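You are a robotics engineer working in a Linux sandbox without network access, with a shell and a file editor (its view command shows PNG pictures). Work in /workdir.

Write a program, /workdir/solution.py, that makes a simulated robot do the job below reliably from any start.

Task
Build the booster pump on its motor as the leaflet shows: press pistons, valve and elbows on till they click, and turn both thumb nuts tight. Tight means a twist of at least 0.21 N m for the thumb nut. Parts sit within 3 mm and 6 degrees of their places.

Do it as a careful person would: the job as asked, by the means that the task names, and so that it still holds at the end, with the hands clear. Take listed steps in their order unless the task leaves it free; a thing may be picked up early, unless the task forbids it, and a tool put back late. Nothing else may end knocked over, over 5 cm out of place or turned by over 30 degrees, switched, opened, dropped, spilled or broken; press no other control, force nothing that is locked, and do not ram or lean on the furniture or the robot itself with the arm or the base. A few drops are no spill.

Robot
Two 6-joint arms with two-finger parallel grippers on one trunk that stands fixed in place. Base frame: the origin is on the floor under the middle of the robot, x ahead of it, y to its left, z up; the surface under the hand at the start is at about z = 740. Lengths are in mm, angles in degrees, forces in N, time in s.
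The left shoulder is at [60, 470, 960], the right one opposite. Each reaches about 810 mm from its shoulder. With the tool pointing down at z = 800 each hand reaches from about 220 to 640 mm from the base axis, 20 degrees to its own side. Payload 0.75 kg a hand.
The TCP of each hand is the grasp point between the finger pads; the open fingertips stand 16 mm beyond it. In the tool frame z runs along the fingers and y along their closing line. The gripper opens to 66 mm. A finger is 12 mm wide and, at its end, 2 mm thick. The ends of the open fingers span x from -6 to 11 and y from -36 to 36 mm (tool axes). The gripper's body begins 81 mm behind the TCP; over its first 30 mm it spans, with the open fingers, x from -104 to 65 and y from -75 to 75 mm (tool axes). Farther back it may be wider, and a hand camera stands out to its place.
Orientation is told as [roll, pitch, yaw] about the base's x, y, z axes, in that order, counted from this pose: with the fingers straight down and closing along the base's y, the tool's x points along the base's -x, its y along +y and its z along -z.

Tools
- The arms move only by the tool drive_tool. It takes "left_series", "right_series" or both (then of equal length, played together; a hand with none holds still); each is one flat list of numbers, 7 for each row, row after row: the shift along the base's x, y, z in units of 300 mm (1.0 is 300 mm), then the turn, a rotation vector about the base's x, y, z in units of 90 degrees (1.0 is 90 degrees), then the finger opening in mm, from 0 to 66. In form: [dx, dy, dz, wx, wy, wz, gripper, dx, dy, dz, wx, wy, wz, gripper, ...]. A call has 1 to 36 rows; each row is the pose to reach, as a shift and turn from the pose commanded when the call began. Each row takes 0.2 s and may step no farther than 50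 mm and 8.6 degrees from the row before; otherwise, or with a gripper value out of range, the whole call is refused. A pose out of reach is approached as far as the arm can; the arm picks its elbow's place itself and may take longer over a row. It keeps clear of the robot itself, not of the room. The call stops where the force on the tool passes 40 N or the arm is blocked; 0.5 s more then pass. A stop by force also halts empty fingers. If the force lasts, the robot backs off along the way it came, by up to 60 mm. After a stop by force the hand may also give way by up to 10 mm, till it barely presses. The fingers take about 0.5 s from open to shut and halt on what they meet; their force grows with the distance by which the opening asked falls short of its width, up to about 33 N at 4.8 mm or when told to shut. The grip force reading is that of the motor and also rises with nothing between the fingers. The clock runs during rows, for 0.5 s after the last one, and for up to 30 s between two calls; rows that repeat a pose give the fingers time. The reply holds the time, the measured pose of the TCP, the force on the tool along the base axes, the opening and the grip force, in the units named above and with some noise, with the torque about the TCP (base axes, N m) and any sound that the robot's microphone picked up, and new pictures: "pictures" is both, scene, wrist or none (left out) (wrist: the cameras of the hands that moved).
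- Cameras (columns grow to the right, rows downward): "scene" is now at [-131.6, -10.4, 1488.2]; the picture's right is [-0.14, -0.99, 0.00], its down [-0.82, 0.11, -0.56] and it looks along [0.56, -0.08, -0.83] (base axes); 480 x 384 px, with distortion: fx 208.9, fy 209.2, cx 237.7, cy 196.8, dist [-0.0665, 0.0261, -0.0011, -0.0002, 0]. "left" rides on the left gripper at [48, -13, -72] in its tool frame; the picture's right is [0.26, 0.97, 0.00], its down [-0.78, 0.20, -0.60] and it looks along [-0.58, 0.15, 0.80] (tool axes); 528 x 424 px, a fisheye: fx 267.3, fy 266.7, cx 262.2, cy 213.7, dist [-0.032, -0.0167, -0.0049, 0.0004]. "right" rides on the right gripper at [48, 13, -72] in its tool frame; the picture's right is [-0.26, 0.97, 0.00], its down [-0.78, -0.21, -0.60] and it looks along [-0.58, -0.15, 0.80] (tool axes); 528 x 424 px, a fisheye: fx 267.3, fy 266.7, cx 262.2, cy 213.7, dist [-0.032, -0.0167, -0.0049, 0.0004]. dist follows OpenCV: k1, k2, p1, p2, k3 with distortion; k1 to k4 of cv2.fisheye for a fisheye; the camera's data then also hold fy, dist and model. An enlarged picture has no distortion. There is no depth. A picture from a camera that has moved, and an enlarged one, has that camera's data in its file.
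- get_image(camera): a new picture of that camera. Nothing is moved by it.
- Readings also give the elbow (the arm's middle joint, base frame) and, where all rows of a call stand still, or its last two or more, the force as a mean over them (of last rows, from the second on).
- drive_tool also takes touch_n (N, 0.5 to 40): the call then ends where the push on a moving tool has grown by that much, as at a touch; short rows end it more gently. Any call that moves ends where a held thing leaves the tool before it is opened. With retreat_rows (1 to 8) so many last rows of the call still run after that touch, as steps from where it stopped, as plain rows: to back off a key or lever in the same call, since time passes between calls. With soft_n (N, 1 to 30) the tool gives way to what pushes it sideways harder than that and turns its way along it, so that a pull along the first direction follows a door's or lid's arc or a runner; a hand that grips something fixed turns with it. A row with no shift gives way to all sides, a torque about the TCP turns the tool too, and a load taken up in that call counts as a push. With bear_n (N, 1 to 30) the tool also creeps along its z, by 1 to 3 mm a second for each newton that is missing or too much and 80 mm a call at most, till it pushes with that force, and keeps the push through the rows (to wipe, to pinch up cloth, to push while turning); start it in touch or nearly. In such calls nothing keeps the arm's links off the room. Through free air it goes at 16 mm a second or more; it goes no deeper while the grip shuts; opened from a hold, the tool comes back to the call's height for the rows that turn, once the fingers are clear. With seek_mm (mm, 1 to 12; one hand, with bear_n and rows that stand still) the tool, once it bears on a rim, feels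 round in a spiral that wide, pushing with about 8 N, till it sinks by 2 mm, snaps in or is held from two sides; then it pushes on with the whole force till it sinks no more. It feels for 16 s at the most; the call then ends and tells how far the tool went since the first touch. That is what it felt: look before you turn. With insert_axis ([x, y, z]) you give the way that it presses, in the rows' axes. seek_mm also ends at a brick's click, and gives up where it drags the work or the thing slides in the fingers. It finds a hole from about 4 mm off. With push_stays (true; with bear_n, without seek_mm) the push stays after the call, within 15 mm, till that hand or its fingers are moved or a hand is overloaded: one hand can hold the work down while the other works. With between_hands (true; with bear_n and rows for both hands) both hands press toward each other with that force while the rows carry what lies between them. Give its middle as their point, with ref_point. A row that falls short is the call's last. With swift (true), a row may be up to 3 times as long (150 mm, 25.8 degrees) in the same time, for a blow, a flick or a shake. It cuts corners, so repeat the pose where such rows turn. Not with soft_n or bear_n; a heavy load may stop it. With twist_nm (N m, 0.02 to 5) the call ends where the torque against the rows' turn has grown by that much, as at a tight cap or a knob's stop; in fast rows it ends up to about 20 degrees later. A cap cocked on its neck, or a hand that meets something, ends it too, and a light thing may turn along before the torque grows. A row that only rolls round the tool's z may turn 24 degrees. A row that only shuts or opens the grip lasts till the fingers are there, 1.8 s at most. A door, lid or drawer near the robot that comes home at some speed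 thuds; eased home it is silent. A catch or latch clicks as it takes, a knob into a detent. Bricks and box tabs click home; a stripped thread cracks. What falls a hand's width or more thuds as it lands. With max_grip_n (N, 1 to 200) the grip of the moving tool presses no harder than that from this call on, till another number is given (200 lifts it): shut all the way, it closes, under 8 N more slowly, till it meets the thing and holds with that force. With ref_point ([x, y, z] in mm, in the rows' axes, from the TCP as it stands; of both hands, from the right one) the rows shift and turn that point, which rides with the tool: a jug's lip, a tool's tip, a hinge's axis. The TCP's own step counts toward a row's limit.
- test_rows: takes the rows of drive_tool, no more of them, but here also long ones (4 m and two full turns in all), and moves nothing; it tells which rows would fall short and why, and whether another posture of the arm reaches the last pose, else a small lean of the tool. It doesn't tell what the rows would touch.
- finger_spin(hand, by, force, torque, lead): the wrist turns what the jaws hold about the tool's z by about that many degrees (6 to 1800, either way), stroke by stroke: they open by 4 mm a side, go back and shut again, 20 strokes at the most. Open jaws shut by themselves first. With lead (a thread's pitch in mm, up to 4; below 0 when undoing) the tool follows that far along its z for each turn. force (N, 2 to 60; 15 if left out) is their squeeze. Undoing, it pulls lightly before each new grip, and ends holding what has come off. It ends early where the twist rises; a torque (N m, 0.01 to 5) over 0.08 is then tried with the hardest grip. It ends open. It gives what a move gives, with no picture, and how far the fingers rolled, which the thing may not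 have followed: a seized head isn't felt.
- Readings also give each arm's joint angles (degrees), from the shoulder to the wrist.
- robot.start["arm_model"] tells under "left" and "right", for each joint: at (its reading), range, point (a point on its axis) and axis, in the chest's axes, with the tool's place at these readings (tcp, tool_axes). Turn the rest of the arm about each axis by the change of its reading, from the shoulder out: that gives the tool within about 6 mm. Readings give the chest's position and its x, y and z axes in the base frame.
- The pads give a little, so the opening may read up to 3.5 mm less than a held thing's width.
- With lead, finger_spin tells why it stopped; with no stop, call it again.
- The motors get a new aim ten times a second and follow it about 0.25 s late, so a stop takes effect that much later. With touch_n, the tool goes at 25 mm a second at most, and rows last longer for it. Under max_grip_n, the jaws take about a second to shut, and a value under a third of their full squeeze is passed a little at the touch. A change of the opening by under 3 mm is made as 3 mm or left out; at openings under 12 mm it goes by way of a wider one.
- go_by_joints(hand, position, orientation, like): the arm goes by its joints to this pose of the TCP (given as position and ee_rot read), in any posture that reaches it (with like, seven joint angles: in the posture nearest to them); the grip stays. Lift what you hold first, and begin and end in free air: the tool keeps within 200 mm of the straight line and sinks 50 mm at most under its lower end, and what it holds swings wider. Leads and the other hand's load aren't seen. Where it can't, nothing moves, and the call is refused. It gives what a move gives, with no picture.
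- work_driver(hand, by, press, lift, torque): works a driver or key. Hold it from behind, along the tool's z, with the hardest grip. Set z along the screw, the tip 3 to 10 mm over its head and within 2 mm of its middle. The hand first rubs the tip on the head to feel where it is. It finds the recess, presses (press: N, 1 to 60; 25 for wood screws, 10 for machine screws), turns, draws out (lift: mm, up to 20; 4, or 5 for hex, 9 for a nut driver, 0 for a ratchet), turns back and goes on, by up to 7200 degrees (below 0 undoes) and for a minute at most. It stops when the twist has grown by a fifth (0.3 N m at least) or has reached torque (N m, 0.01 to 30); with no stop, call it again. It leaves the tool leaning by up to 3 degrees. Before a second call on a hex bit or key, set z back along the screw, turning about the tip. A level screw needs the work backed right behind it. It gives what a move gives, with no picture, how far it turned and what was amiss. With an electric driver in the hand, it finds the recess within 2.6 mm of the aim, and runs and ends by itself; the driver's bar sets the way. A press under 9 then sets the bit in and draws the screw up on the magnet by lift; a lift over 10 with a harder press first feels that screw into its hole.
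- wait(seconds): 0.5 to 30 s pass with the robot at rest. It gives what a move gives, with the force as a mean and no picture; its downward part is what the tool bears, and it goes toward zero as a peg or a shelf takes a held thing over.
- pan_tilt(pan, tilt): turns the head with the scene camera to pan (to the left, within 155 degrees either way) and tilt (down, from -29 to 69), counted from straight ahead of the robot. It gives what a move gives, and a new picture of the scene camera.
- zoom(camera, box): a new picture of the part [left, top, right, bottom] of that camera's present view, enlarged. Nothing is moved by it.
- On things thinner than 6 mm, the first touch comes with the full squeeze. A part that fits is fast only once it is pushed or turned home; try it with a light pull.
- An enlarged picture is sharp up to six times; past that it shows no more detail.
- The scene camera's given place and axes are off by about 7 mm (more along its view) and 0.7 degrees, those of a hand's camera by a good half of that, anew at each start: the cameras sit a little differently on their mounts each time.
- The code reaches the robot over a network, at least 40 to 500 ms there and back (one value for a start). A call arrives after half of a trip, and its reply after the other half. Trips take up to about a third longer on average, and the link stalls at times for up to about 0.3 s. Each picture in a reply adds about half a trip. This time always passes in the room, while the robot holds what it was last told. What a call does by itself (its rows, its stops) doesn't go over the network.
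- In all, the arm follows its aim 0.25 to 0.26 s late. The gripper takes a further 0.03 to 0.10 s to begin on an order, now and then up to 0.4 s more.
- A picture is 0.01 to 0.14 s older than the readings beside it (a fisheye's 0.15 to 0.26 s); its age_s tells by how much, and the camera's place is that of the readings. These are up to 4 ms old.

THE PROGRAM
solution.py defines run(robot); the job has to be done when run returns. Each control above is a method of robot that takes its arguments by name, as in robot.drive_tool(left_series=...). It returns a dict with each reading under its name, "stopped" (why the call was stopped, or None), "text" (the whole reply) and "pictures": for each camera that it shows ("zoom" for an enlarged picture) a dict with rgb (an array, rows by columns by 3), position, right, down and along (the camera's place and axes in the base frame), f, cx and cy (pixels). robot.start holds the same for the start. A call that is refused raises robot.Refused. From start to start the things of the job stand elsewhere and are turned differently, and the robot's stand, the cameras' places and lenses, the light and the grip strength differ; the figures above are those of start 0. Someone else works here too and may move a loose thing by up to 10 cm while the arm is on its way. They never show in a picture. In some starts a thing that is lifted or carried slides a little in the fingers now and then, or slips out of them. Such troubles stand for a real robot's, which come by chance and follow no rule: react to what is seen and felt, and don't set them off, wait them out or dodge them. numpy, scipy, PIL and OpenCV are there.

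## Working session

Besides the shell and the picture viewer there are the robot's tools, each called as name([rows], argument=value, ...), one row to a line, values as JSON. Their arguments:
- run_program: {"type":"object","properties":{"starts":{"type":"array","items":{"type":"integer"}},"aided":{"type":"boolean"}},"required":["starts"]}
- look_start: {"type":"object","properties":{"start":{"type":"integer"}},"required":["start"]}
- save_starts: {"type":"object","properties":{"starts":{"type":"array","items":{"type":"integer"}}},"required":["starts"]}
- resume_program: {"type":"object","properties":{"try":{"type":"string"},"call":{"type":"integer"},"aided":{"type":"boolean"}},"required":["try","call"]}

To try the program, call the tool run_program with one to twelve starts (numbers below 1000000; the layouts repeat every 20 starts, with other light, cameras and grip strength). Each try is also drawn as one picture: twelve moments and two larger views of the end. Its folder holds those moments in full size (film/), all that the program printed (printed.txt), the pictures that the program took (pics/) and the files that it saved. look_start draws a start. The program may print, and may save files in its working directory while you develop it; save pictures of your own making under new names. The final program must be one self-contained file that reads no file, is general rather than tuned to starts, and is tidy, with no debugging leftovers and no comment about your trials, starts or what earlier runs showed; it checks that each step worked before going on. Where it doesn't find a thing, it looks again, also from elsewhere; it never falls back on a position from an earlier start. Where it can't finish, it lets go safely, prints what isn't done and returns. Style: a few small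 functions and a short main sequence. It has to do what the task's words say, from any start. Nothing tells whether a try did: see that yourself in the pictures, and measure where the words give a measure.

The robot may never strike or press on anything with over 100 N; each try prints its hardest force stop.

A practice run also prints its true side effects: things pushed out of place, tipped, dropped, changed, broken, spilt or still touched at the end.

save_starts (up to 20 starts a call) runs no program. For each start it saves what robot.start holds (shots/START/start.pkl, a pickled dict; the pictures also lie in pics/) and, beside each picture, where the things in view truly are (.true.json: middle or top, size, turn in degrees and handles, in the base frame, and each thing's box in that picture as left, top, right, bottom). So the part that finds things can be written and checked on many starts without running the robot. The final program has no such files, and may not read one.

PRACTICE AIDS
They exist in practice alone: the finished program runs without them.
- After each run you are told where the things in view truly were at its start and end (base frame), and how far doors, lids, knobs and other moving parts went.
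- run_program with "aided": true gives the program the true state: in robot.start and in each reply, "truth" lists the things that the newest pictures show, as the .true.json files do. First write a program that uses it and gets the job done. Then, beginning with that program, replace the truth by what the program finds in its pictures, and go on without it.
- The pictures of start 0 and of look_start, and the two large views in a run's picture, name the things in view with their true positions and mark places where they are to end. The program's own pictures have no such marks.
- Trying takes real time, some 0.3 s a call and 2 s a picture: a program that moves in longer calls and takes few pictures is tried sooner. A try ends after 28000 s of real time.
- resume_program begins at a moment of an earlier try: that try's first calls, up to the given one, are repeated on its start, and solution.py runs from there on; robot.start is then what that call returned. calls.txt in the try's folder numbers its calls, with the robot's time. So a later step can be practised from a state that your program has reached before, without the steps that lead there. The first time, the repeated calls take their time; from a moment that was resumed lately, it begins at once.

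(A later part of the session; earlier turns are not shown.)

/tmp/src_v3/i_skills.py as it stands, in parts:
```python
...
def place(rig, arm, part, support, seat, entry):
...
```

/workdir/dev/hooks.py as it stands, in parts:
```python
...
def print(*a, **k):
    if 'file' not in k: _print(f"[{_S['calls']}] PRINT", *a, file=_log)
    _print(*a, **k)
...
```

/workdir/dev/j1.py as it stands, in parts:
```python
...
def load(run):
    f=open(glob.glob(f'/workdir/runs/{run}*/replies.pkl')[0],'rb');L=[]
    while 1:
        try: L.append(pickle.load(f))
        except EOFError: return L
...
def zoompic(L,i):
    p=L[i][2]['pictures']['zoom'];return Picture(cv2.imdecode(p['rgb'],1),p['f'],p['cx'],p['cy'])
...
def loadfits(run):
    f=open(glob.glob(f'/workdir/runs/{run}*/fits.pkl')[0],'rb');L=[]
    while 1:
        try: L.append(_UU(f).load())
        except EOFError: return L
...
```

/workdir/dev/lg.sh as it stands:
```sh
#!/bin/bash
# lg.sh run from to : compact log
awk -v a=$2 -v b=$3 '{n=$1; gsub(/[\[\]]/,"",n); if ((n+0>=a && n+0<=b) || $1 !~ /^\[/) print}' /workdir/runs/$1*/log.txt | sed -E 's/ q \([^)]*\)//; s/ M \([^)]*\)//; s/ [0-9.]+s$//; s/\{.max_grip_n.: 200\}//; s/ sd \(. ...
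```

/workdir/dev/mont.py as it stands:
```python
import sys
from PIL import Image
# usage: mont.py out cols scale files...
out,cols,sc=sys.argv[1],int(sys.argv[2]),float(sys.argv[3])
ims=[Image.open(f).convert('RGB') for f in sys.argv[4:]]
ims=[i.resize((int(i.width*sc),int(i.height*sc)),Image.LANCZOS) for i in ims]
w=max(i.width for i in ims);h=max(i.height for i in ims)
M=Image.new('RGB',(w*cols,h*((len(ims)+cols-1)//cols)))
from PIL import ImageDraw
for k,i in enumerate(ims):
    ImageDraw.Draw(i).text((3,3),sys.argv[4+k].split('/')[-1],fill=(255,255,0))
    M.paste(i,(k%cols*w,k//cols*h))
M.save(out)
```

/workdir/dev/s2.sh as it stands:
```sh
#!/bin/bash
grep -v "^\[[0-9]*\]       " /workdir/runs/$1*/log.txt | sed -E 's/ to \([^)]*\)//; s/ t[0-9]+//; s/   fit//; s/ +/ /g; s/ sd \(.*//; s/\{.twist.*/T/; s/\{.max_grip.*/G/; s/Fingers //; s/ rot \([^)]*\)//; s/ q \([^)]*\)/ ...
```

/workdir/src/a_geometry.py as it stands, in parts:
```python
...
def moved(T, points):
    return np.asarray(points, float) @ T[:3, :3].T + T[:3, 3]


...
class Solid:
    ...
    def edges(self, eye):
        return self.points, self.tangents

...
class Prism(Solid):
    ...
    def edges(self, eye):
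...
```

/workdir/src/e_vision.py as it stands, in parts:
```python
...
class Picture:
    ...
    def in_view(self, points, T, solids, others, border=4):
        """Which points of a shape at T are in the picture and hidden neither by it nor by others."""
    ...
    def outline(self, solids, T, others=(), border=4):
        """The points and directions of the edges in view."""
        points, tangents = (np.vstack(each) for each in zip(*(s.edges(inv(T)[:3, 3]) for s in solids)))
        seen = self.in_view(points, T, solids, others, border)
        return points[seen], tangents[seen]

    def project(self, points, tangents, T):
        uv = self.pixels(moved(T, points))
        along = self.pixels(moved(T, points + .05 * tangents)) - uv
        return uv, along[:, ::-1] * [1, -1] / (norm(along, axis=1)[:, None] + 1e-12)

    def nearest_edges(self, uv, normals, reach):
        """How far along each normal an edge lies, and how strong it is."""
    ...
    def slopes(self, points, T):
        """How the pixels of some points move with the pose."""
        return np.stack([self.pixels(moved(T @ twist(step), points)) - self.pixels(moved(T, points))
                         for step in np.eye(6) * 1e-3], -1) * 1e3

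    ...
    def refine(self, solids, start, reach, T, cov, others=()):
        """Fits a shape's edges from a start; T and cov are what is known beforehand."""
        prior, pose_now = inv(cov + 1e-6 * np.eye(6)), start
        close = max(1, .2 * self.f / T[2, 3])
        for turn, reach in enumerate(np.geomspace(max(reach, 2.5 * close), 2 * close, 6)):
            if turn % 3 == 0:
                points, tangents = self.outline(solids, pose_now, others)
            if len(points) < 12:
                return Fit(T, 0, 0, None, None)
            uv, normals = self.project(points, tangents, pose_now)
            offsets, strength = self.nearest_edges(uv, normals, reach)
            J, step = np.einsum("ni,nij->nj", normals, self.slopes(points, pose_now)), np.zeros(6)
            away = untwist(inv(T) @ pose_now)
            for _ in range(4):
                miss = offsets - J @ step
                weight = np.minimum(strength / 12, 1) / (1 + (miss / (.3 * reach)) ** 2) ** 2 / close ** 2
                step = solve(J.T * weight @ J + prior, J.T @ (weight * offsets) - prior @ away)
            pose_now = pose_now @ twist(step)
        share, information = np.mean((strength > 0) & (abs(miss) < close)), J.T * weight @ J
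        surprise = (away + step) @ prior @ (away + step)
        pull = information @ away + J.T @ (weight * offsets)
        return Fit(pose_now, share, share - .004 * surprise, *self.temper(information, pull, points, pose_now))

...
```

View /tmp/m.png

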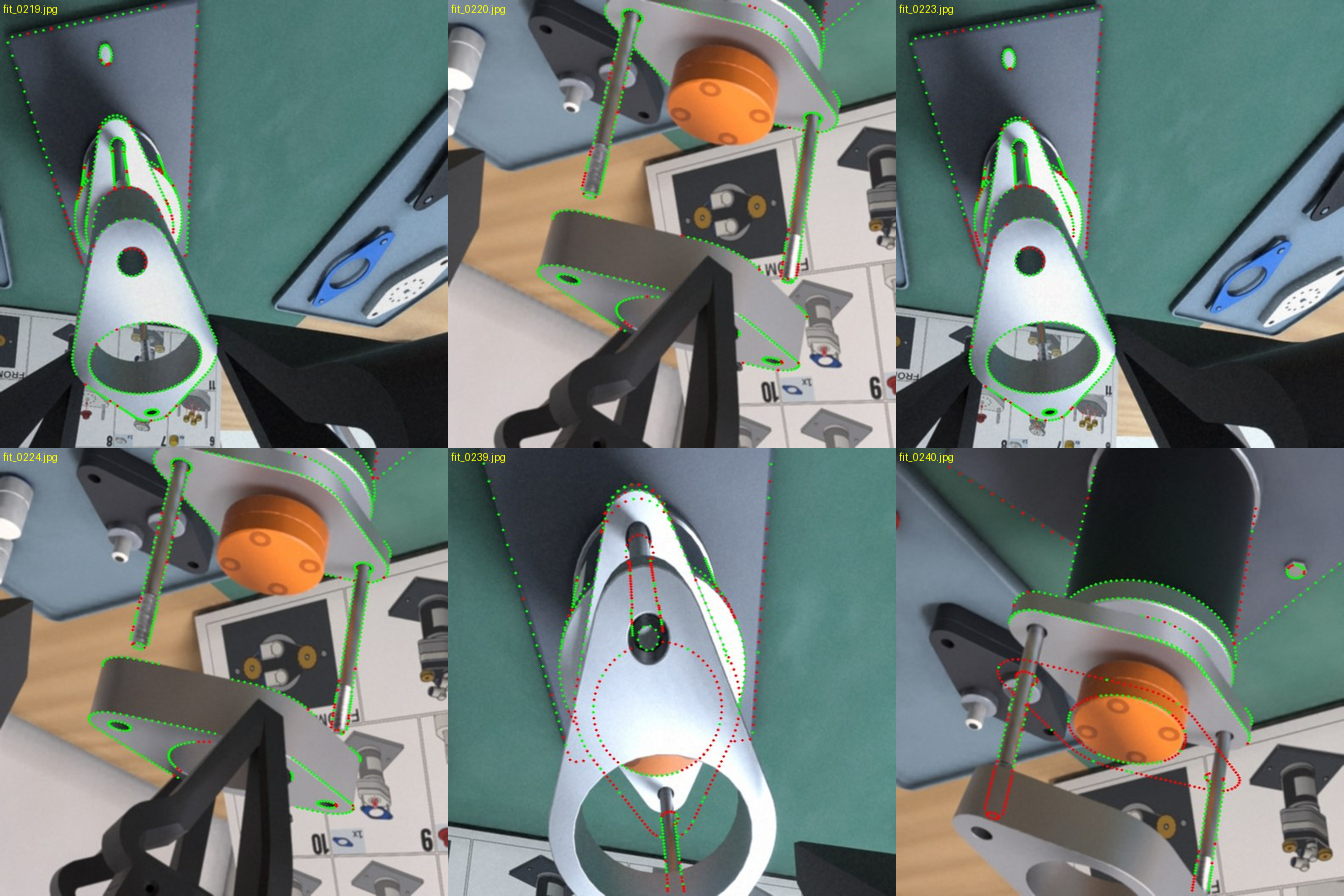

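```bash
cd /workdir && cat > dev/en.sh <<'E'
#!/bin/bash
# en.sh RUN from to : only moves of held parts, with rot
/workdir/dev/lg.sh $1 $2 $3 200 | grep -E "^\[[0-9]+\] ([RL] |--)" | sed -E 's/ t[0-9]+//; s/ M [-0-9.]+//; s/ g [0-9.]+ *//; s/(drive housing|head gasket|valve plate|pump head|diaphragm|outlet valve|thumb nut|cam bearing|wobble plate|piston|elbow) //; s/to \([-0-9.]+ [-0-9.]+ ([-0-9.]+)\)/z\1/'
E
chmod +x dev/en.sh; dev/en.sh 036_start12 205 232; echo; dev/en.sh 036_start5 459 533 | grep -v measure | awk 'NR<18 || NR>52'
```

```text
[205] -- enter
[206] R z926.7 err (-0.9 -1.0 1.5) rot (-0.2 0.2 0.1) F (-4.4 -3.8 -1.6)
[207] R z926.7 err (-1.0 -1.0 -0.5) rot (-0.3 0.4 -0.1) F (-4.5 -5.3 -1.7)
[208] R z925.9 err (0.3 0.2 -0.2) rot (-0.2 0.3 -0.0) F (-6.2 -4.3 -2.4)
[209] R z923.1 err (1.3 0.9 2.9) rot (0.1 0.1 0.0) F (-0.6 -0.4 -0.6)
[210] R z925.7 err (1.6 1.2 -0.5) rot (0.1 -0.1 0.0) F (1.6 3.1 5.1)
[211] R z925.7 err (-1.3 -1.7 -0.8) rot (-0.6 0.8 -0.1) F (-0.7 0.1 -2.4)
[212] R z924.5 err (-0.0 -0.3 0.7) rot (-0.3 0.5 -0.0) F (-0.4 -0.5 0.0)
[213] R z922.7 err (0.3 -0.3 2.0) rot (-0.2 0.4 -0.0) F (-0.1 -1.0 3.3)
[214] R z923.9 err (0.4 -0.3 0.4) rot (-0.2 0.4 0.2) F (-1.3 0.1 5.5)
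[215] R tips (523.8 -74.3 930.8) F (-4.2 -3.4 -1.6)
[216] R z939.7 err (-0.1 -1.0 -4.9) rot (-0.4 0.6 -0.0) F (3.8 2.9 -1.2)
[217] R z939.7 err (1.3 0.1 -3.6) rot (-0.1 0.2 -0.2) F (4.4 3.0 -1.5)
[218] R z939.7 err (-0.6 -0.1 -2.7) rot (-0.2 0.7 0.1) F (0.2 -0.5 -3.4)
[218] -- measure
[221] R z931.7 err (-0.8 2.4 11.6) rot (0.9 -0.7 0.1) F (-5.9 -5.3 -2.2)
[222] R z931.7 err (0.1 0.2 3.0) rot (-0.1 -0.2 0.1) F (-0.3 -0.6 -0.9)
[222] -- measure
[224] -- enter
[225] R z930.2 err (0.1 -0.7 0.0) rot (-0.3 -0.1 0.0) F (1.0 1.8 0.0)
[226] R z926.7 err (1.0 -0.1 1.3) rot (-0.1 -0.1 0.1) F (0.7 0.5 1.3)
[227] R z926.7 err (0.2 -1.0 -1.0) rot (-0.2 0.3 -0.3) F (-2.5 -1.8 0.1)
[228] R z925.4 err (-0.5 -0.6 -1.3) rot (-0.2 0.6 -0.2) F (-4.6 -4.4 -0.4)
[229] R z921.6 err (-0.2 -0.5 0.9) rot (-0.3 0.6 0.1) F (-3.4 -2.6 0.4)
[230] R z919.9 err (-0.1 -0.3 2.1) rot (-0.3 0.6 0.2) F (-8.3 -7.1 3.4)
[230] -- slide
[231] R z912.0 err (1.2 0.3 9.2) rot (-0.2 -0.6 0.8) F (-5.3 -4.4 10.7)
[231] -- press
[232] R tips (524.1 -74.0 927.5) F (-1.0 -1.5 9.4)

[459] -- enter
[460] L z928.1 err (0.0 0.8 2.4) rot (0.1 0.1 0.0) F (-0.5 0.3 -1.2)
[461] L z927.1 err (-1.7 -0.7 3.4) rot (0.1 0.1 -0.1) F (-4.5 3.0 -0.7)
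[462] L z927.1 err (0.7 -1.8 3.6) rot (-0.2 -0.7 -0.1) F (1.3 -1.3 1.1)
[463] L z928.1 err (-0.7 0.9 -1.6) rot (0.6 -0.1 0.2) F (-0.4 0.4 0.2)
[464] L z926.1 err (-0.4 1.0 0.5) rot (0.6 -0.1 0.2) F (-2.6 4.3 -1.4)
[465] L z926.4 err (-0.1 -0.6 1.3) rot (0.2 -0.3 0.1) F (-4.2 2.6 -0.1)
[466] L z925.2 err (0.2 -0.7 2.2) rot (0.2 -0.3 -0.0) F (-5.6 4.6 -1.1)
[467] L z924.9 err (0.7 0.4 1.5) rot (0.5 -0.6 -0.2) F (2.7 -1.4 1.0)
[468] L z926.1 err (0.1 0.8 -0.4) rot (0.4 -0.1 0.2) F (-3.0 3.1 0.6)
[469] L z925.4 err (0.4 0.6 0.2) rot (0.5 0.0 -0.1) F (-7.8 7.9 0.1)
[470] L z923.2 err (0.8 0.0 1.8) rot (0.2 -0.2 -0.3) F (-2.4 5.6 6.5)
[471] L z926.1 err (0.6 0.0 -1.0) rot (0.2 -0.1 -0.2) F (0.0 0.0 1.8)
[472] L z923.0 err (-0.6 -0.3 1.9) rot (0.0 0.6 0.6) F (-4.6 3.5 1.5)
[473] L z922.6 err (-0.4 -0.2 2.1) rot (0.2 0.4 0.1) F (-8.9 8.3 3.9)
[474] L z924.1 err (-0.0 -0.4 0.7) rot (0.3 0.0 -0.1) F (-4.9 5.5 7.2)
[475] L tips (500.0 -7.4 925.4) F (-1.7 0.2 -1.1)
[517] L z940.1 err (-0.1 0.1 -3.1) rot (0.3 0.5 0.4) F (2.5 -3.4 1.3)
[520] L z932.1 err (-0.6 -0.2 3.3) rot (-0.0 -0.1 0.1) F (-6.5 5.8 -0.9)
[521] L z932.1 err (-0.1 -0.7 -0.2) rot (0.2 -0.1 -0.4) F (-5.7 5.7 -1.0)
[523] -- enter
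[524] L z927.7 err (-0.0 -0.5 0.9) rot (0.6 0.3 0.1) F (-4.2 3.8 -1.3)
[525] L z926.1 err (0.2 -0.3 2.1) rot (0.7 0.2 0.1) F (1.5 -0.6 1.8)
[526] L z926.2 err (-0.4 0.6 -0.2) rot (1.0 0.5 -0.1) F (-7.4 5.7 0.8)
[527] L z923.4 err (0.2 -0.5 2.2) rot (1.0 0.5 -0.3) F (-9.1 8.0 2.7)
[528] L z924.2 err (0.5 -0.8 1.4) rot (0.9 0.3 -0.6) F (-1.3 1.9 5.5)
[529] L z926.1 err (0.4 -0.7 -0.8) rot (0.9 0.3 -0.4) F (0.0 0.1 3.0)
[530] L z925.1 err (0.1 -0.7 0.3) rot (0.9 0.6 -0.0) F (-0.7 -0.3 1.1)
[531] L z925.0 err (-1.5 0.4 -4.0) rot (1.1 1.0 0.2) F (3.2 -2.9 1.4)
[531] -- slide
[532] L z911.1 err (-1.4 1.3 -11.8) rot (1.0 1.0 0.2) F (6.6 -6.5 0.6)
[533] L z907.6 err (-1.3 1.9 -12.5) rot (0.9 0.9 0.1) F (2.0 -3.5 -2.1)
```

```bash
cd /workdir && for s in 0 5 8 12; do awk '/==== step/{if(n)printf "%s:%d ", k, n; k=$5; n=0} /-- enter/{n++} END{print k":"n}' runs/036_start$s/log.txt; done; dev/lg.sh 036_start5 454 459 200 | grep fit; python3 dev/mont.py /tmp/m.png 2 1.3 runs/036_start5/fit_0458.jpg runs/036_start5/fit_0459.jpg
```

```text
cam:1 wobble:1 drive:1 diaphragm:1 piston:1 piston:1 piston:1 piston:1 valve:1 outlet:4
cam:1 wobble:1 drive:1 diaphragm:1 piston:1 piston:1 piston:1 piston:1 valve:1 outlet:1 head:4 pump:1 thumb:0
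cam:1 wobble:1 drive:1 diaphragm:1 piston:1 piston:1 piston:1 piston:1 valve:1 outlet:3 head:1 pump:1 thumb:1 thumb:0
cam:1 wobble:1 drive:2
[456]   fit p455 left  head gasket   ok  sh 0.88 me 0.88 n 126 d (-0.7 0.7 0.4 -0.7 -0.1 0.3)
[456]   fit p455 left  motor         ok  sh 0.77 me 0.76 n 252 d (0.4 -0.6 -0.1 -0.1 0.1 0.1)
[456]   fit p456 right head gasket   ok  sh 0.97 me 0.96 n 108 d (-0.2 0.5 1.0 -0.2 0.1 0.3)
[456]   fit p456 right motor         ok  sh 0.80 me 0.80 n 138 d (-0.3 0.1 0.0 0.0 0.0 0.0)
[459]   fit p458 left  head gasket   ok  sh 0.87 me 0.87 n 126 d (-0.1 0.0 -0.0 -0.0 -0.0 -0.1)
[459]   fit p458 left  motor         ok  sh 0.76 me 0.76 n 247 d (-0.1 0.3 -0.2 -0.0 -0.0 0.0)
[459]   fit p459 right head gasket   ok  sh 0.97 me 0.96 n 123 d (-0.0 0.2 -0.3 -0.1 -0.0 0.0)
[459]   fit p459 right motor         ok  sh 0.79 me 0.79 n 131 d (0.1 -0.0 -0.0 0.0 0.0 -0.0)
```

View /tmp/m.png

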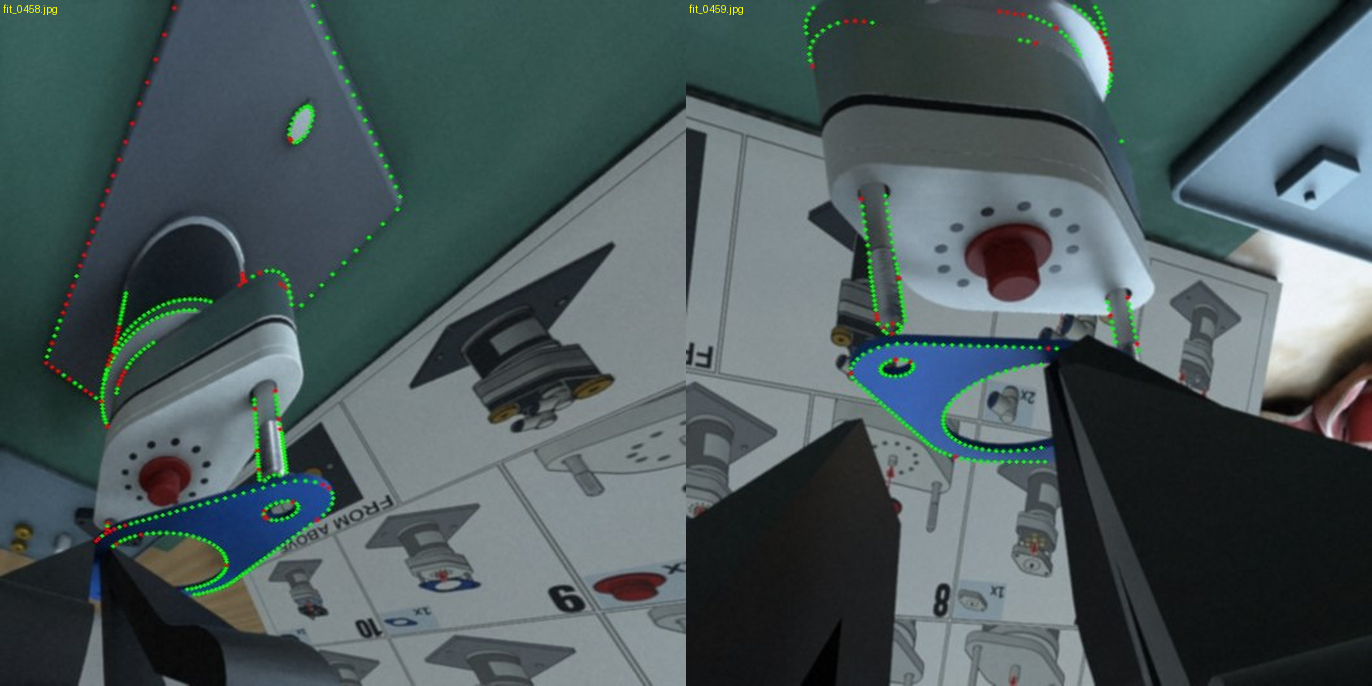

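```bash
cd /workdir/dev && cat lib.py && cat > b1.py <<'E'
# per-solid corrections (dx,dy,dz,dr) from recorded fits, poses marginalised
from j1 import *
import collections
runs=sys.argv[1].split(',');want=sys.argv[2:]
acc={}
for run in runs:
    L=load(run);Fs=loadfits(run);last=None
    for num,kind,T,share,others in Fs:
        if want and not any(w in kind.name for w in want): continue
        if share<.7 or L[num][0]!='zoom' or L[num][1]['camera']=='scene': continue
        if last is None or last[0]!=num: last=(num,zoompic(L,num))
        pic=last[1];eye=inv(T)[:3,3];S=kind.solids;rows=[]
        for k,s in enumerate(S):
            P,t=s.edges(eye)
            if not len(P): continue
            ok=pic.in_view(P,T,S,others);P,t=P[ok],t[ok]
            if len(P)<3: continue
            uv,n=pic.project(P,t,T);close=max(1,.2*pic.f/T[2,3]);d,g=pic.nearest_edges(uv,n,3*close)
            J=np.einsum('ni,nij->nj',n,pic.slopes(P,T))
            loc=moved(inv(s.place),P);c=s.outline.mean(0)
            tl=t@s.place[:3,:3];out=np.where((abs(tl[:,2])>.9)[:,None],loc[:,:2]-c,tl[:,1::-1]*[1,-1]);out/=norm(out,axis=1)[:,None]+1e-9
            out3=np.c_[out,np.zeros(len(P))]@s.place[:3,:3].T
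            G=np.zeros((len(P),5*len(S)));G[:,5*k:5*k+2]=J[:,:2];G[:,5*k+4]=(J[:,:3]*out3).sum(1)
            top=loc[:,2]>s.heights.mean()-1e-6;up=J[:,:3]@s.place[:3,2];G[:,5*k+2]=up*top;G[:,5*k+3]=up*~top
            w=np.minimum(g/12,1)/(1+(d/close/1.2)**2)**2/close**2
            rows.append((J,G,d,w))
        if not rows: continue
        J,G,d,w=(np.concatenate(x) for x in zip(*rows))
        A=inv(J.T*w@J+np.eye(6)*.3);B=J.T*w@G
        a=acc.setdefault(kind.name,[0,0,0,kind]);a[0]=a[0]+G.T*w@G-B.T@A@B;a[1]=a[1]+G.T@(w*d)-B.T@A@(J.T@(w*d));a[2]+=1
for name,(H,b,n,kind) in acc.items():
    lam=.02*np.median(np.diag(H)[np.diag(H)>0]);x=solve(H+lam*np.eye(len(b)),b).reshape(-1,5);I=np.diag(H).reshape(-1,5)
    print(name,n)
    for s,xx,ii in zip(kind.solids,x,I):
        if ii.max()>0: c=s.outline.mean(0);print(f'  c({c[0]:.1f},{c[1]:.1f}) r{norm(s.outline-c,axis=1).max():.1f} z{s.skin[:,2].min():.1f}..{s.skin[:,2].max():.1f} {s.shown:3}',' '.join(f'{k}{v:+.2f}' for k,v,i in zip(('x','y','top','bot','r'),xx,ii) if i>3*lam))
E
time python3 b1.py 036_start0,036_start5,036_start8,036_start12 motor housing diaphragm gasket "pump head" piston
```

```text
import glob,pickle,json,sys,time,os
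from PIL import Image
for _f in sorted(glob.glob('/workdir/src/*.py')): exec(compile(open(_f).read(),_f,'exec'))
np.set_printoptions(precision=2,suppress=True,linewidth=200)
def loadpic(f):
    f=f.rsplit('.',1)[0];p=json.load(open(f+'.json'));p['rgb']=np.array(Image.open(f+'.png').convert('RGB'));return p
def overlay(im,pic,solids,T,others=(),sc=1):
    P,t=pic.outline(solids,T,others)
    if not len(P): return
    uv,n=pic.project(P,t,T);close=max(1,.2*pic.f/T[2,3]);d,g=pic.nearest_edges(uv,n,2*close)
    for u,ok in zip(uv,(g>0)&(abs(d)<close)): cv2.circle(im,tuple((((u+.5)*sc-.5)*16).astype(int).tolist()),14,(0,255,0) if ok else (255,0,0),-1,cv2.LINE_AA,4)
def canvas(pic,sc=1): return cv2.resize(pic.image.clip(0,255).astype(np.uint8),None,fx=sc,fy=sc,interpolation=cv2.INTER_CUBIC)
def save(name,ims,cols):
    h=max(i.shape[0] for i in ims);w=max(i.shape[1] for i in ims);M=np.zeros((h*((len(ims)+cols-1)//cols),w*cols,3),np.uint8)
    for k,i in enumerate(ims): M[k//cols*h:k//cols*h+i.shape[0],k%cols*w:k%cols*w+i.shape[1]]=i
    cv2.imwrite(name,M[...,::-1])
KINDS=[MOTOR,BEARING,WOBBLE,HOUSING,DIAPHRAGM,PISTON,VALVE_PLATE,VALVE,GASKET,HEAD,NUT,ELBOW]
def truths(n): return json.load(open(f'/workdir/shots/{n%20}/pics/000_scene.true.json'))['things']
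motor 312
  c(-0.0,-0.0) r52.0 z-7.8..0.0 tb  x+0.01 y+0.02 top-0.12 bot+0.02 r+0.02
  c(-0.0,-0.0) r35.0 z-16.2..-8.5 tb  x-0.02 y-0.00 top-0.11 bot+0.10 r-0.02
  c(-0.0,0.0) r33.4 z-94.3..-16.2 s   x+0.01 y-0.05 r-0.16
  c(-0.0,-0.0) r98.6 z-111.0..-101.4 t   x+0.12 y-0.04 top-0.03 r+0.02
  c(-0.0,0.0) r3.9 z0.0..10.0 bs  x+0.02 y-0.01 bot+0.04 r+0.06
  c(-0.0,0.0) r2.9 z10.7..10.7 t   x+0.01 y+0.00 top+0.18 r+0.03
  c(-42.0,0.0) r2.8 z0.0..57.0 s   x-0.08 y+0.01 r+0.03
  c(-42.0,0.0) r3.0 z57.0..72.5 s   x-0.07 y+0.01 r-0.01
  c(-42.0,0.0) r2.0 z73.5..73.5 t   x-0.07 y+0.00 top-0.13 r-0.01
  c(-42.0,-0.0) r3.7 z0.0..0.0 t   x-0.09 y+0.02 top-0.02 r+0.00
  c(-65.8,-0.0) r3.8 z-101.0..-98.0 t   x-0.11 y+0.04 top+0.10 r-0.00
  c(42.0,0.0) r2.8 z0.0..57.0 s   x+0.02 y-0.03 r+0.01
  c(42.0,0.0) r3.0 z57.0..72.5 s   x-0.01 y+0.00 r-0.05
  c(42.0,0.0) r2.0 z73.5..73.5 t   x+0.02 y+0.05 top-0.18 r-0.04
  c(42.0,-0.0) r3.7 z0.0..0.0 t   x+0.06 y+0.00 top-0.06 r-0.02
  c(65.8,-0.0) r3.8 z-101.0..-98.0 t   x+0.20 y-0.04 top+0.20 r-0.07
drive housing 45
  c(-0.0,-0.0) r52.0 z0.0..19.6 tb  x+0.01 y-0.00 top+0.04 bot-0.08 r-0.05
  c(-42.0,-0.0) r3.6 z19.6..19.6 t   x-0.04 y-0.02 top+0.03 r+0.02
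  c(42.0,-0.0) r3.6 z19.6..19.6 t   x+0.05 y+0.01 top+0.03 r+0.03
  c(-0.0,-0.0) r21.9 z19.6..19.6 t   x-0.02 y+0.00 top-0.01 r+0.00
diaphragm 44
  c(-0.0,-0.0) r52.0 z0.0..3.0 t   x-0.01 y-0.01 top-0.01 r+0.00
  c(-42.0,-0.0) r3.6 z3.0..3.0 t   x-0.06 y-0.03 top+0.04 r+0.02
  c(42.0,-0.0) r3.6 z3.0..3.0 t   x+0.04 y-0.01 top+0.08 r+0.04
  c(-10.6,-10.6) r2.6 z3.0..8.5 tbs x-0.06 y-0.01 top-0.04 bot-0.00 r-0.01
  c(-10.6,10.6) r2.6 z3.0..8.5 tbs x-0.16 y+0.06 top-0.07 bot+0.02 r+0.06
  c(10.6,-10.6) r2.6 z3.0..8.5 tbs x+0.10 y-0.10 top-0.18 bot+0.16 r+0.07
  c(10.6,10.6) r2.6 z3.0..8.5 tbs x+0.07 y+0.13 top-0.10 bot+0.08 r+0.07
piston 104
  c(0.0,0.0) r7.0 z0.0..9.2 bs  x-0.00 y-0.00 bot+0.02 r+0.03
  c(-0.0,-0.0) r6.4 z9.8..9.8 t   x+0.00 y+0.02 top-0.03 r+0.03
head gasket 30
  c(-0.0,-0.0) r52.0 z0.0..2.0 t   x-0.05 y-0.01 top-0.01 r-0.07
  c(-42.0,-0.0) r3.6 z2.0..2.0 t   x-0.02 y+0.00 top+0.05 r+0.01
  c(42.0,-0.0) r3.6 z2.0..2.0 t   x+0.00 y-0.04 top+0.01 r+0.02
  c(0.0,0.0) r21.8 z2.0..2.0 t   x+0.04 y+0.03 top-0.03 r+0.03
pump head 18
  c(-0.0,-0.0) r52.0 z0.0..17.8 tb  x-0.04 y+0.02 top-0.11 bot-0.03 r-0.06
  c(-42.0,-0.0) r3.6 z17.8..17.8 t   x+0.09 y-0.06 top-0.22 r+0.03
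  c(42.0,-0.0) r3.6 z17.8..17.8 t   x-0.02 y+0.10 top-0.04 r-0.09
  c(0.0,-17.0) r10.6 z17.8..23.3 t   x+0.00 y+0.00 top-0.09 r-0.06
  c(-0.0,-17.0) r4.8 z23.3..35.5 bs  x+0.02 y-0.05 bot+0.41 r+0.02
  c(0.0,-17.0) r2.6 z37.0..37.0 t   x+0.01 y-0.02 top-0.10 r+0.15
  c(0.0,17.0) r10.6 z17.8..23.3 t   x-0.08 y-0.01 top-0.04 r-0.07
  c(-0.0,17.0) r4.8 z23.3..35.5 bs  x-0.00 y+0.00 bot+0.38 r+0.02
  c(0.0,17.0) r2.6 z37.0..37.0 t   x+0.01 y+0.00 top-0.12 r+0.15
real	0m14.998s
user	0m28.494s
sys	0m0.357s
```

```bash
cd /workdir && grep -n "==== step\|PRINT\|STOPPED\|KEY\|FIRM\|plan \|-- tighten" runs/036_start8/log.txt | tail -32 | cut -c1-170; grep "] nut" runs/036_start8/log.txt | cut -c1-100 | awk 'NR%3==1'; python3 dev/mont.py /tmp/m.png 1 1 runs/036_start8/film.png; python3 -c "
from PIL import Image; print(Image.open('/workdir/runs/036_start8/film.png').size)"; ls runs/036_start8/film
```

```text
830:[484] PRINT The outlet valve is hard to see in the fingers.
841:[489] PRINT The outlet valve is hard to see in the fingers.
883:[513] PRINT Trouble: the outlet valve is not on the pump.
890:[523] plan right outlet valve 1.4 lean 0 heading 15
906:[536] PRINT The outlet valve is hard to see in the fingers.
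945:[561] KEY heard snap
972:[566] ==== step 10 head gasket t746
973:[566] plan left head gasket 3.9 lean 25 heading -7
1050:[609] ==== step 11 pump head t797
1051:[609] plan right pump head 1.9 lean 0 heading 7
1128:[651] ==== step 12 thumb nut t846
1129:[651] plan right thumb nut 1.0 lean 0 heading 51
1132:[653] STOPPED stopped in row 8 (right hand): the held thing left the tool; the commanded pose is now the measured one
1133:[653] KEY heard thud
1137:[653] PRINT Trouble: the right arm was stopped.
1141:[655] plan right thumb nut 1.0 lean 0 heading 51
1161:[672] STOPPED stopped in row 7 (right hand): the held thing left the tool; the commanded pose is now the measured one
1163:[672] PRINT Trouble: the thumb nut slipped out of the fingers.
1170:[682] plan right thumb nut 1.6 lean 5 heading -0
1226:[719] -- tighten
1301:[793] STOPPED stopped in row 14 (right hand): the held thing left the tool; the commanded pose is now the measured one
1330:[819] FIRM True 0.39 idle 0.05
1349:[821] ==== step 13 thumb nut t1196
1350:[821] plan right thumb nut 0.8 lean 0 heading -0
1356:[826] PRINT Trouble: the thumb nut is not where it was.
1364:[855] plan right thumb nut 0.8 lean 0 heading -0
1370:[859] PRINT Trouble: the thumb nut is not where it was.
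1378:[888] plan right thumb nut 0.8 lean 0 heading -0
1384:[892] PRINT Trouble: the thumb nut is not where it was.
1392:[921] plan right thumb nut 0.8 lean 0 heading -0
1398:[925] PRINT Trouble: the thumb nut is not where it was.
1402:[927] PRINT FAILED at step 13 thumb nut
[724] nut (-41.8 -0.1 64.9) (11.8) motor (393.1 -71.0 851.2 0.0 -0.1 -17.1)
[751] nut (-41.8 -0.1 62.7) (9.6) motor (392.9 -71.0 851.2 0.0 -0.1 -17.1)
[775] nut (-41.8 -0.0 60.5) (21.9) motor (392.9 -70.9 851.2 0.0 -0.1 -17.1)
[798] nut (-41.8 -0.0 58.5) (16.9) motor (392.2 -71.3 851.2 0.0 -0.1 -16.9)
(1280, 1000)
00_0s.png
01_63s.png
02_115s.png
03_164s.png
04_232s.png
05_325s.png
06_495s.png
07_689s.png
08_853s.png
09_1010s.png
10_1223s.png
11_1317s.png
```

```bash
cd /workdir && dev/s2.sh 036_start8 | awk '/^\[65[1-9]/,/^\[683/' | grep -v " motor ok" | cut -c1-125 | head -36; dev/s2.sh 036_start8 | awk '/^\[78[6-9]/,/^\[856/' | grep -v " motor ok\|pump head ok" | cut -c1-125 | head -60; python3 dev/mont.py /tmp/m.png 3 0.85 runs/036_start8/film/11*.png runs/036_start8/fit_082[56].jpg runs/036_start8/fit_0858.jpg runs/036_start8/fit_066[57].jpg
```

```text
[651] p650 right pump head ok sh 0.91 me 0.91 n 334 d (0.4 0.8 0.3 0.1 0.4 -0.1)
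[651] p651 left pump head ok sh 0.85 me 0.85 n 261 d (0.3 -0.2 -0.5 0.2 -0.1 0.1)
[651] paint 0.75
[651] paint 0.67
[651] SEAT pump head (0.5 0.8 1.0 0.2 0.3 -0.0)
[651] ==== checkpoint 12 real 1647s
[651] ==== step 12 thumb nut
[651] plan right thumb nut 1.0 lean 0 heading 51
[651] -- pick
[652] R n4 err (-0.8 0.2 -3.8) F (0.9 1.4 -2.4) M -0.03 g 42.2 
[653] STOPPED stopped in row 8 (right hand): the held thing left the tool; the commanded pose is now the measured one
[653] KEY heard thud
[653] TEXT heard: thud
[653] TEXT stopped in row 8 (right hand): the held thing left the tool; the commanded pose is now the measured one
[653] R n25 err (81.4 281.4 150.9) F (2.3 1.9 1.0) M -0.02 g 37.0 
[653] PRINT Trouble: the right arm was stopped.
[653] -- stand_back
[654] L n21 err (0.4 2.1 0.9) F (2.7 -0.2 -0.3) M 0.02 g 13.4 
[655] R n18 err (-0.8 4.1 15.9) F (2.9 -1.0 1.4) M 0.01 g 37.0 
[655] plan right thumb nut 1.0 lean 0 heading 51
[656] L n21 err (0.4 4.0 -3.7) F (-1.0 2.7 -0.8) M -0.01 g 13.4 
[656] -- pick
[657] R n13 err (-4.1 -0.5 3.2) F (0.4 -0.1 1.1) M 0.0 g 37.0 
[658] p658 right thumb nut ok sh 0.98 me 0.97 n 131 d (-1.1 1.1 0.7 -0.0 0.0 1.0)
[659] R n4 err (-1.5 0.8 1.4) F (0.1 -0.2 0.4) M -0.01 g 37.0 
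[660] p660 right thumb nut ok sh 0.97 me 0.97 n 132 d (-0.2 -0.3 0.3 -0.0 0.1 -0.0)
[660] p660 right ok sh 0.95 me 0.95 n 115 d (-0.0 0.0 0.0 0.0 0.0 -0.0)
[661] R n1 err (-1.0 0.7 1.8) F (0.8 0.0 1.5) M -0.03 g 37.0 
[662] R n3 err (1.8 0.3 1.8) F (-0.9 -0.4 0.8) M -0.02 g 37.0 
[663] R n1 err (-1.3 -0.5 -0.3) F (0.8 0.1 1.5) M 0.05 g 37.0 
[664] R n1 err (-2.3 -0.8 -1.0) F (-1.0 0.1 1.5) M 0.0 g 37.0 
[665] R n1 err (-1.6 0.4 -1.3) F (1.4 0.3 -2.1) M 0.07 g 37.0 
[666] R n1 err (2.2 0.7 0.4) F (0.6 0.6 -2.2) M -0.02 g 37.0 
[667] R n2 tips (347.4 -420.9 748.8) F (-1.0 0.0 0.6) M -0.05 g 26.2 G
[668] R n5 thumb nut err (-0.7 -2.2 -2.2) F (0.0 -0.2 -2.1) M 0.0 g 26.2 
[669] p669 right thumb nut ok sh 0.99 me 0.98 n 112 d (1.3 -0.4 0.9 0.1 0.2 -1.1)
[787] R n40 tips (352.2 -59.6 921.0) F (0.2 -1.8 -0.4) M 0.07 g 26.8 
[788] R n2 tips (352.3 -57.6 921.0) F (0.7 2.1 0.1) M -0.01 g 41.8 G
[790] R n40 tips (353.7 -57.1 915.5) F (1.8 2.0 -0.4) M 0.02 g 41.8 
[791] p791 right thumb nut ok sh 0.94 me 0.93 n 129 d (-0.3 0.3 0.3 -0.0 -0.0 8.7)
[791] p791 right pump head BAD sh 0.21 me 0.15 n 92 d (0.1 -1.8 -0.3 -0.1 -0.0 -1.3)
[791] nut (-41.8 -0.0 59.1) (17.4) motor (392.7 -70.8 851.2 0.0 -0.1 -17.2)
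[792] R n2 tips (351.9 -58.0 915.6) F (0.2 1.2 0.3) M 0.03 g 28.6 G
[793] STOPPED stopped in row 14 (right hand): the held thing left the tool; the commanded pose is now the measured one
[793] TEXT stopped in row 14 (right hand): the held thing left the tool; the commanded pose is now the measured one
[793] R n40 tips (344.3 -47.9 920.4) F (2.4 4.1 -1.3) M 0.08 g 11.9 
[794] R n2 tips (345.5 -48.5 920.4) F (-1.0 0.0 0.3) M 0.01 g 41.6 G
[797] R n40 tips (349.7 -60.2 917.7) F (1.0 1.2 -1.3) M 0.02 g 41.6 
[798] p798 right thumb nut ok sh 0.95 me 0.91 n 129 d (-1.3 -1.5 0.9 -0.0 -0.0 -0.2)
[798] p798 right pump head BAD sh 0.11 me 0.10 n 76 d (0.0 -0.6 0.2 -0.0 -0.0 -0.6)
[798] nut (-41.8 -0.0 58.5) (16.9) motor (392.2 -71.3 851.2 0.0 -0.1 -16.9)
[799] R n1 err (0.7 1.1 2.9) F (1.6 3.1 -0.2) M 0.01 g 41.6 
[800] R n1 err (-0.7 -1.8 -0.5) F (2.2 2.1 0.1) M -0.03 g 41.6 
[801] R n1 err (-0.5 -1.6 -0.6) F (-1.5 -2.1 0.4) M 0.01 g 41.6 
[802] R n2 tips (350.9 -58.5 914.1) F (-0.9 0.2 3.9) M -0.04 g 27.9 G
[803] R n1 tips (350.8 -58.5 914.1) F (-4.6 -6.1 -1.8) M 0.2 g 27.9 
[804] R n1 tips (350.7 -58.6 914.2) F (-3.3 -5.9 -3.4) M 0.22 g 27.9 
[805] R n1 tips (350.8 -58.7 914.3) F (-2.4 -4.1 1.4) M 0.24 g 27.9 
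[806] R n1 tips (351.5 -58.7 914.3) F (-2.5 -4.2 0.3) M 0.22 g 27.9 
[807] R n1 tips (352.2 -58.6 914.5) F (0.8 -2.8 2.3) M 0.2 g 28.2 
[808] R n1 tips (352.4 -58.7 914.7) F (-3.7 -5.6 -5.0) M 0.17 g 27.9 
[809] R n1 tips (352.8 -58.5 914.8) F (-1.2 -3.6 0.5) M 0.16 g 27.7 
[810] R n1 tips (352.9 -58.7 915.0) F (-1.6 -3.7 -1.9) M 0.09 g 27.5 
[811] R n1 tips (353.8 -58.9 914.8) F (-0.4 -2.5 4.7) M -0.01 g 27.3 
[812] R n1 tips (354.4 -59.3 914.9) F (2.0 -0.5 0.4) M -0.03 g 26.4 
[813] R n1 tips (354.4 -59.5 914.9) F (-2.1 -4.4 -3.7) M 0.11 g 26.4 
[814] R n1 tips (354.6 -59.4 914.9) F (2.2 -0.5 5.0) M 0.2 g 26.2 
[815] R n1 tips (354.7 -59.6 914.9) F (0.3 -1.7 2.2) M 0.32 g 26.2 
[816] R n1 tips (354.7 -59.8 914.9) F (0.7 -0.6 1.9) M 0.32 g 26.2 
[817] R n1 tips (354.8 -60.0 914.9) F (1.4 -2.2 2.0) M 0.3 g 26.2 
[818] R n1 tips (354.8 -60.3 914.9) F (0.9 -1.9 7.1) M 0.32 g 26.2 
[819] R n1 tips (355.0 -60.6 914.9) F (1.2 -2.1 1.6) M 0.39 g 26.4 
[819] FIRM True 0.39 idle 0.05
[819] -- let_go
[820] R n2 tips (351.3 -57.5 915.3) F (-0.1 -0.5 0.0) M -0.03 g 42.2 G
[821] R n4 err (1.3 3.0 -3.1) F (0.4 0.8 -2.8) M 0.02 g 42.2 
[821] ==== checkpoint 13 real 2376s
[821] ==== step 13 thumb nut
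[821] plan right thumb nut 0.8 lean 0 heading -0
[822] L n21 err (-2.5 4.5 -2.6) F (-1.2 2.4 -0.5) M 0.0 g 13.4 
[822] -- pick
[824] R n23 err (-0.2 0.6 9.1) F (3.9 0.6 -0.9) M 0.04 g 37.4 
[825] p825 right thumb nut BAD sh 0.48 me 0.46 n 131 d (2.4 -1.7 0.3 -0.0 -0.0 -4.1)
[826] p826 right thumb nut BAD sh 0.50 me 0.49 n 131 d (2.4 -1.6 0.3 -0.0 0.0 -4.3)
[826] PRINT Trouble: the thumb nut is not where it was.
[826] -- stand_back
[827] L n21 err (5.2 3.9 1.8) F (3.2 -0.4 0.6) M 0.01 g 13.4 
[828] R n12 err (3.5 1.6 -1.8) F (0.4 0.0 -2.6) M 0.01 g 37.4 
[828] -- find
[846] R n9 err (2.5 1.1 3.4) F (2.9 0.9 0.5) M -0.01 g 37.4 
[855] p855 right thumb nut ok sh 0.51 me 0.51 n 136 d (0.3 0.1 -0.7 0.3 -0.0 -0.4)
[855] found right thumb nut (348 -370 745) (10)
[855] plan right thumb nut 0.8 lean 0 heading -0
[856] L n21 err (-5.0 4.2 -1.8) F (-0.9 1.7 0.4) M -0.02 g 13.4 Traceback (most recent call last):
  File "/workdir/dev/mont.py", line 5, in <module>
    ims=[Image.open(f).convert('RGB') for f in sys.argv[4:]]
         ~~~~~~~~~~^^^
    fp = builtins.open(filename, "rb")
FileNotFoundError: [Errno 2] No such file or directory: 'runs/036_start8/fit_066[57].jpg'
```

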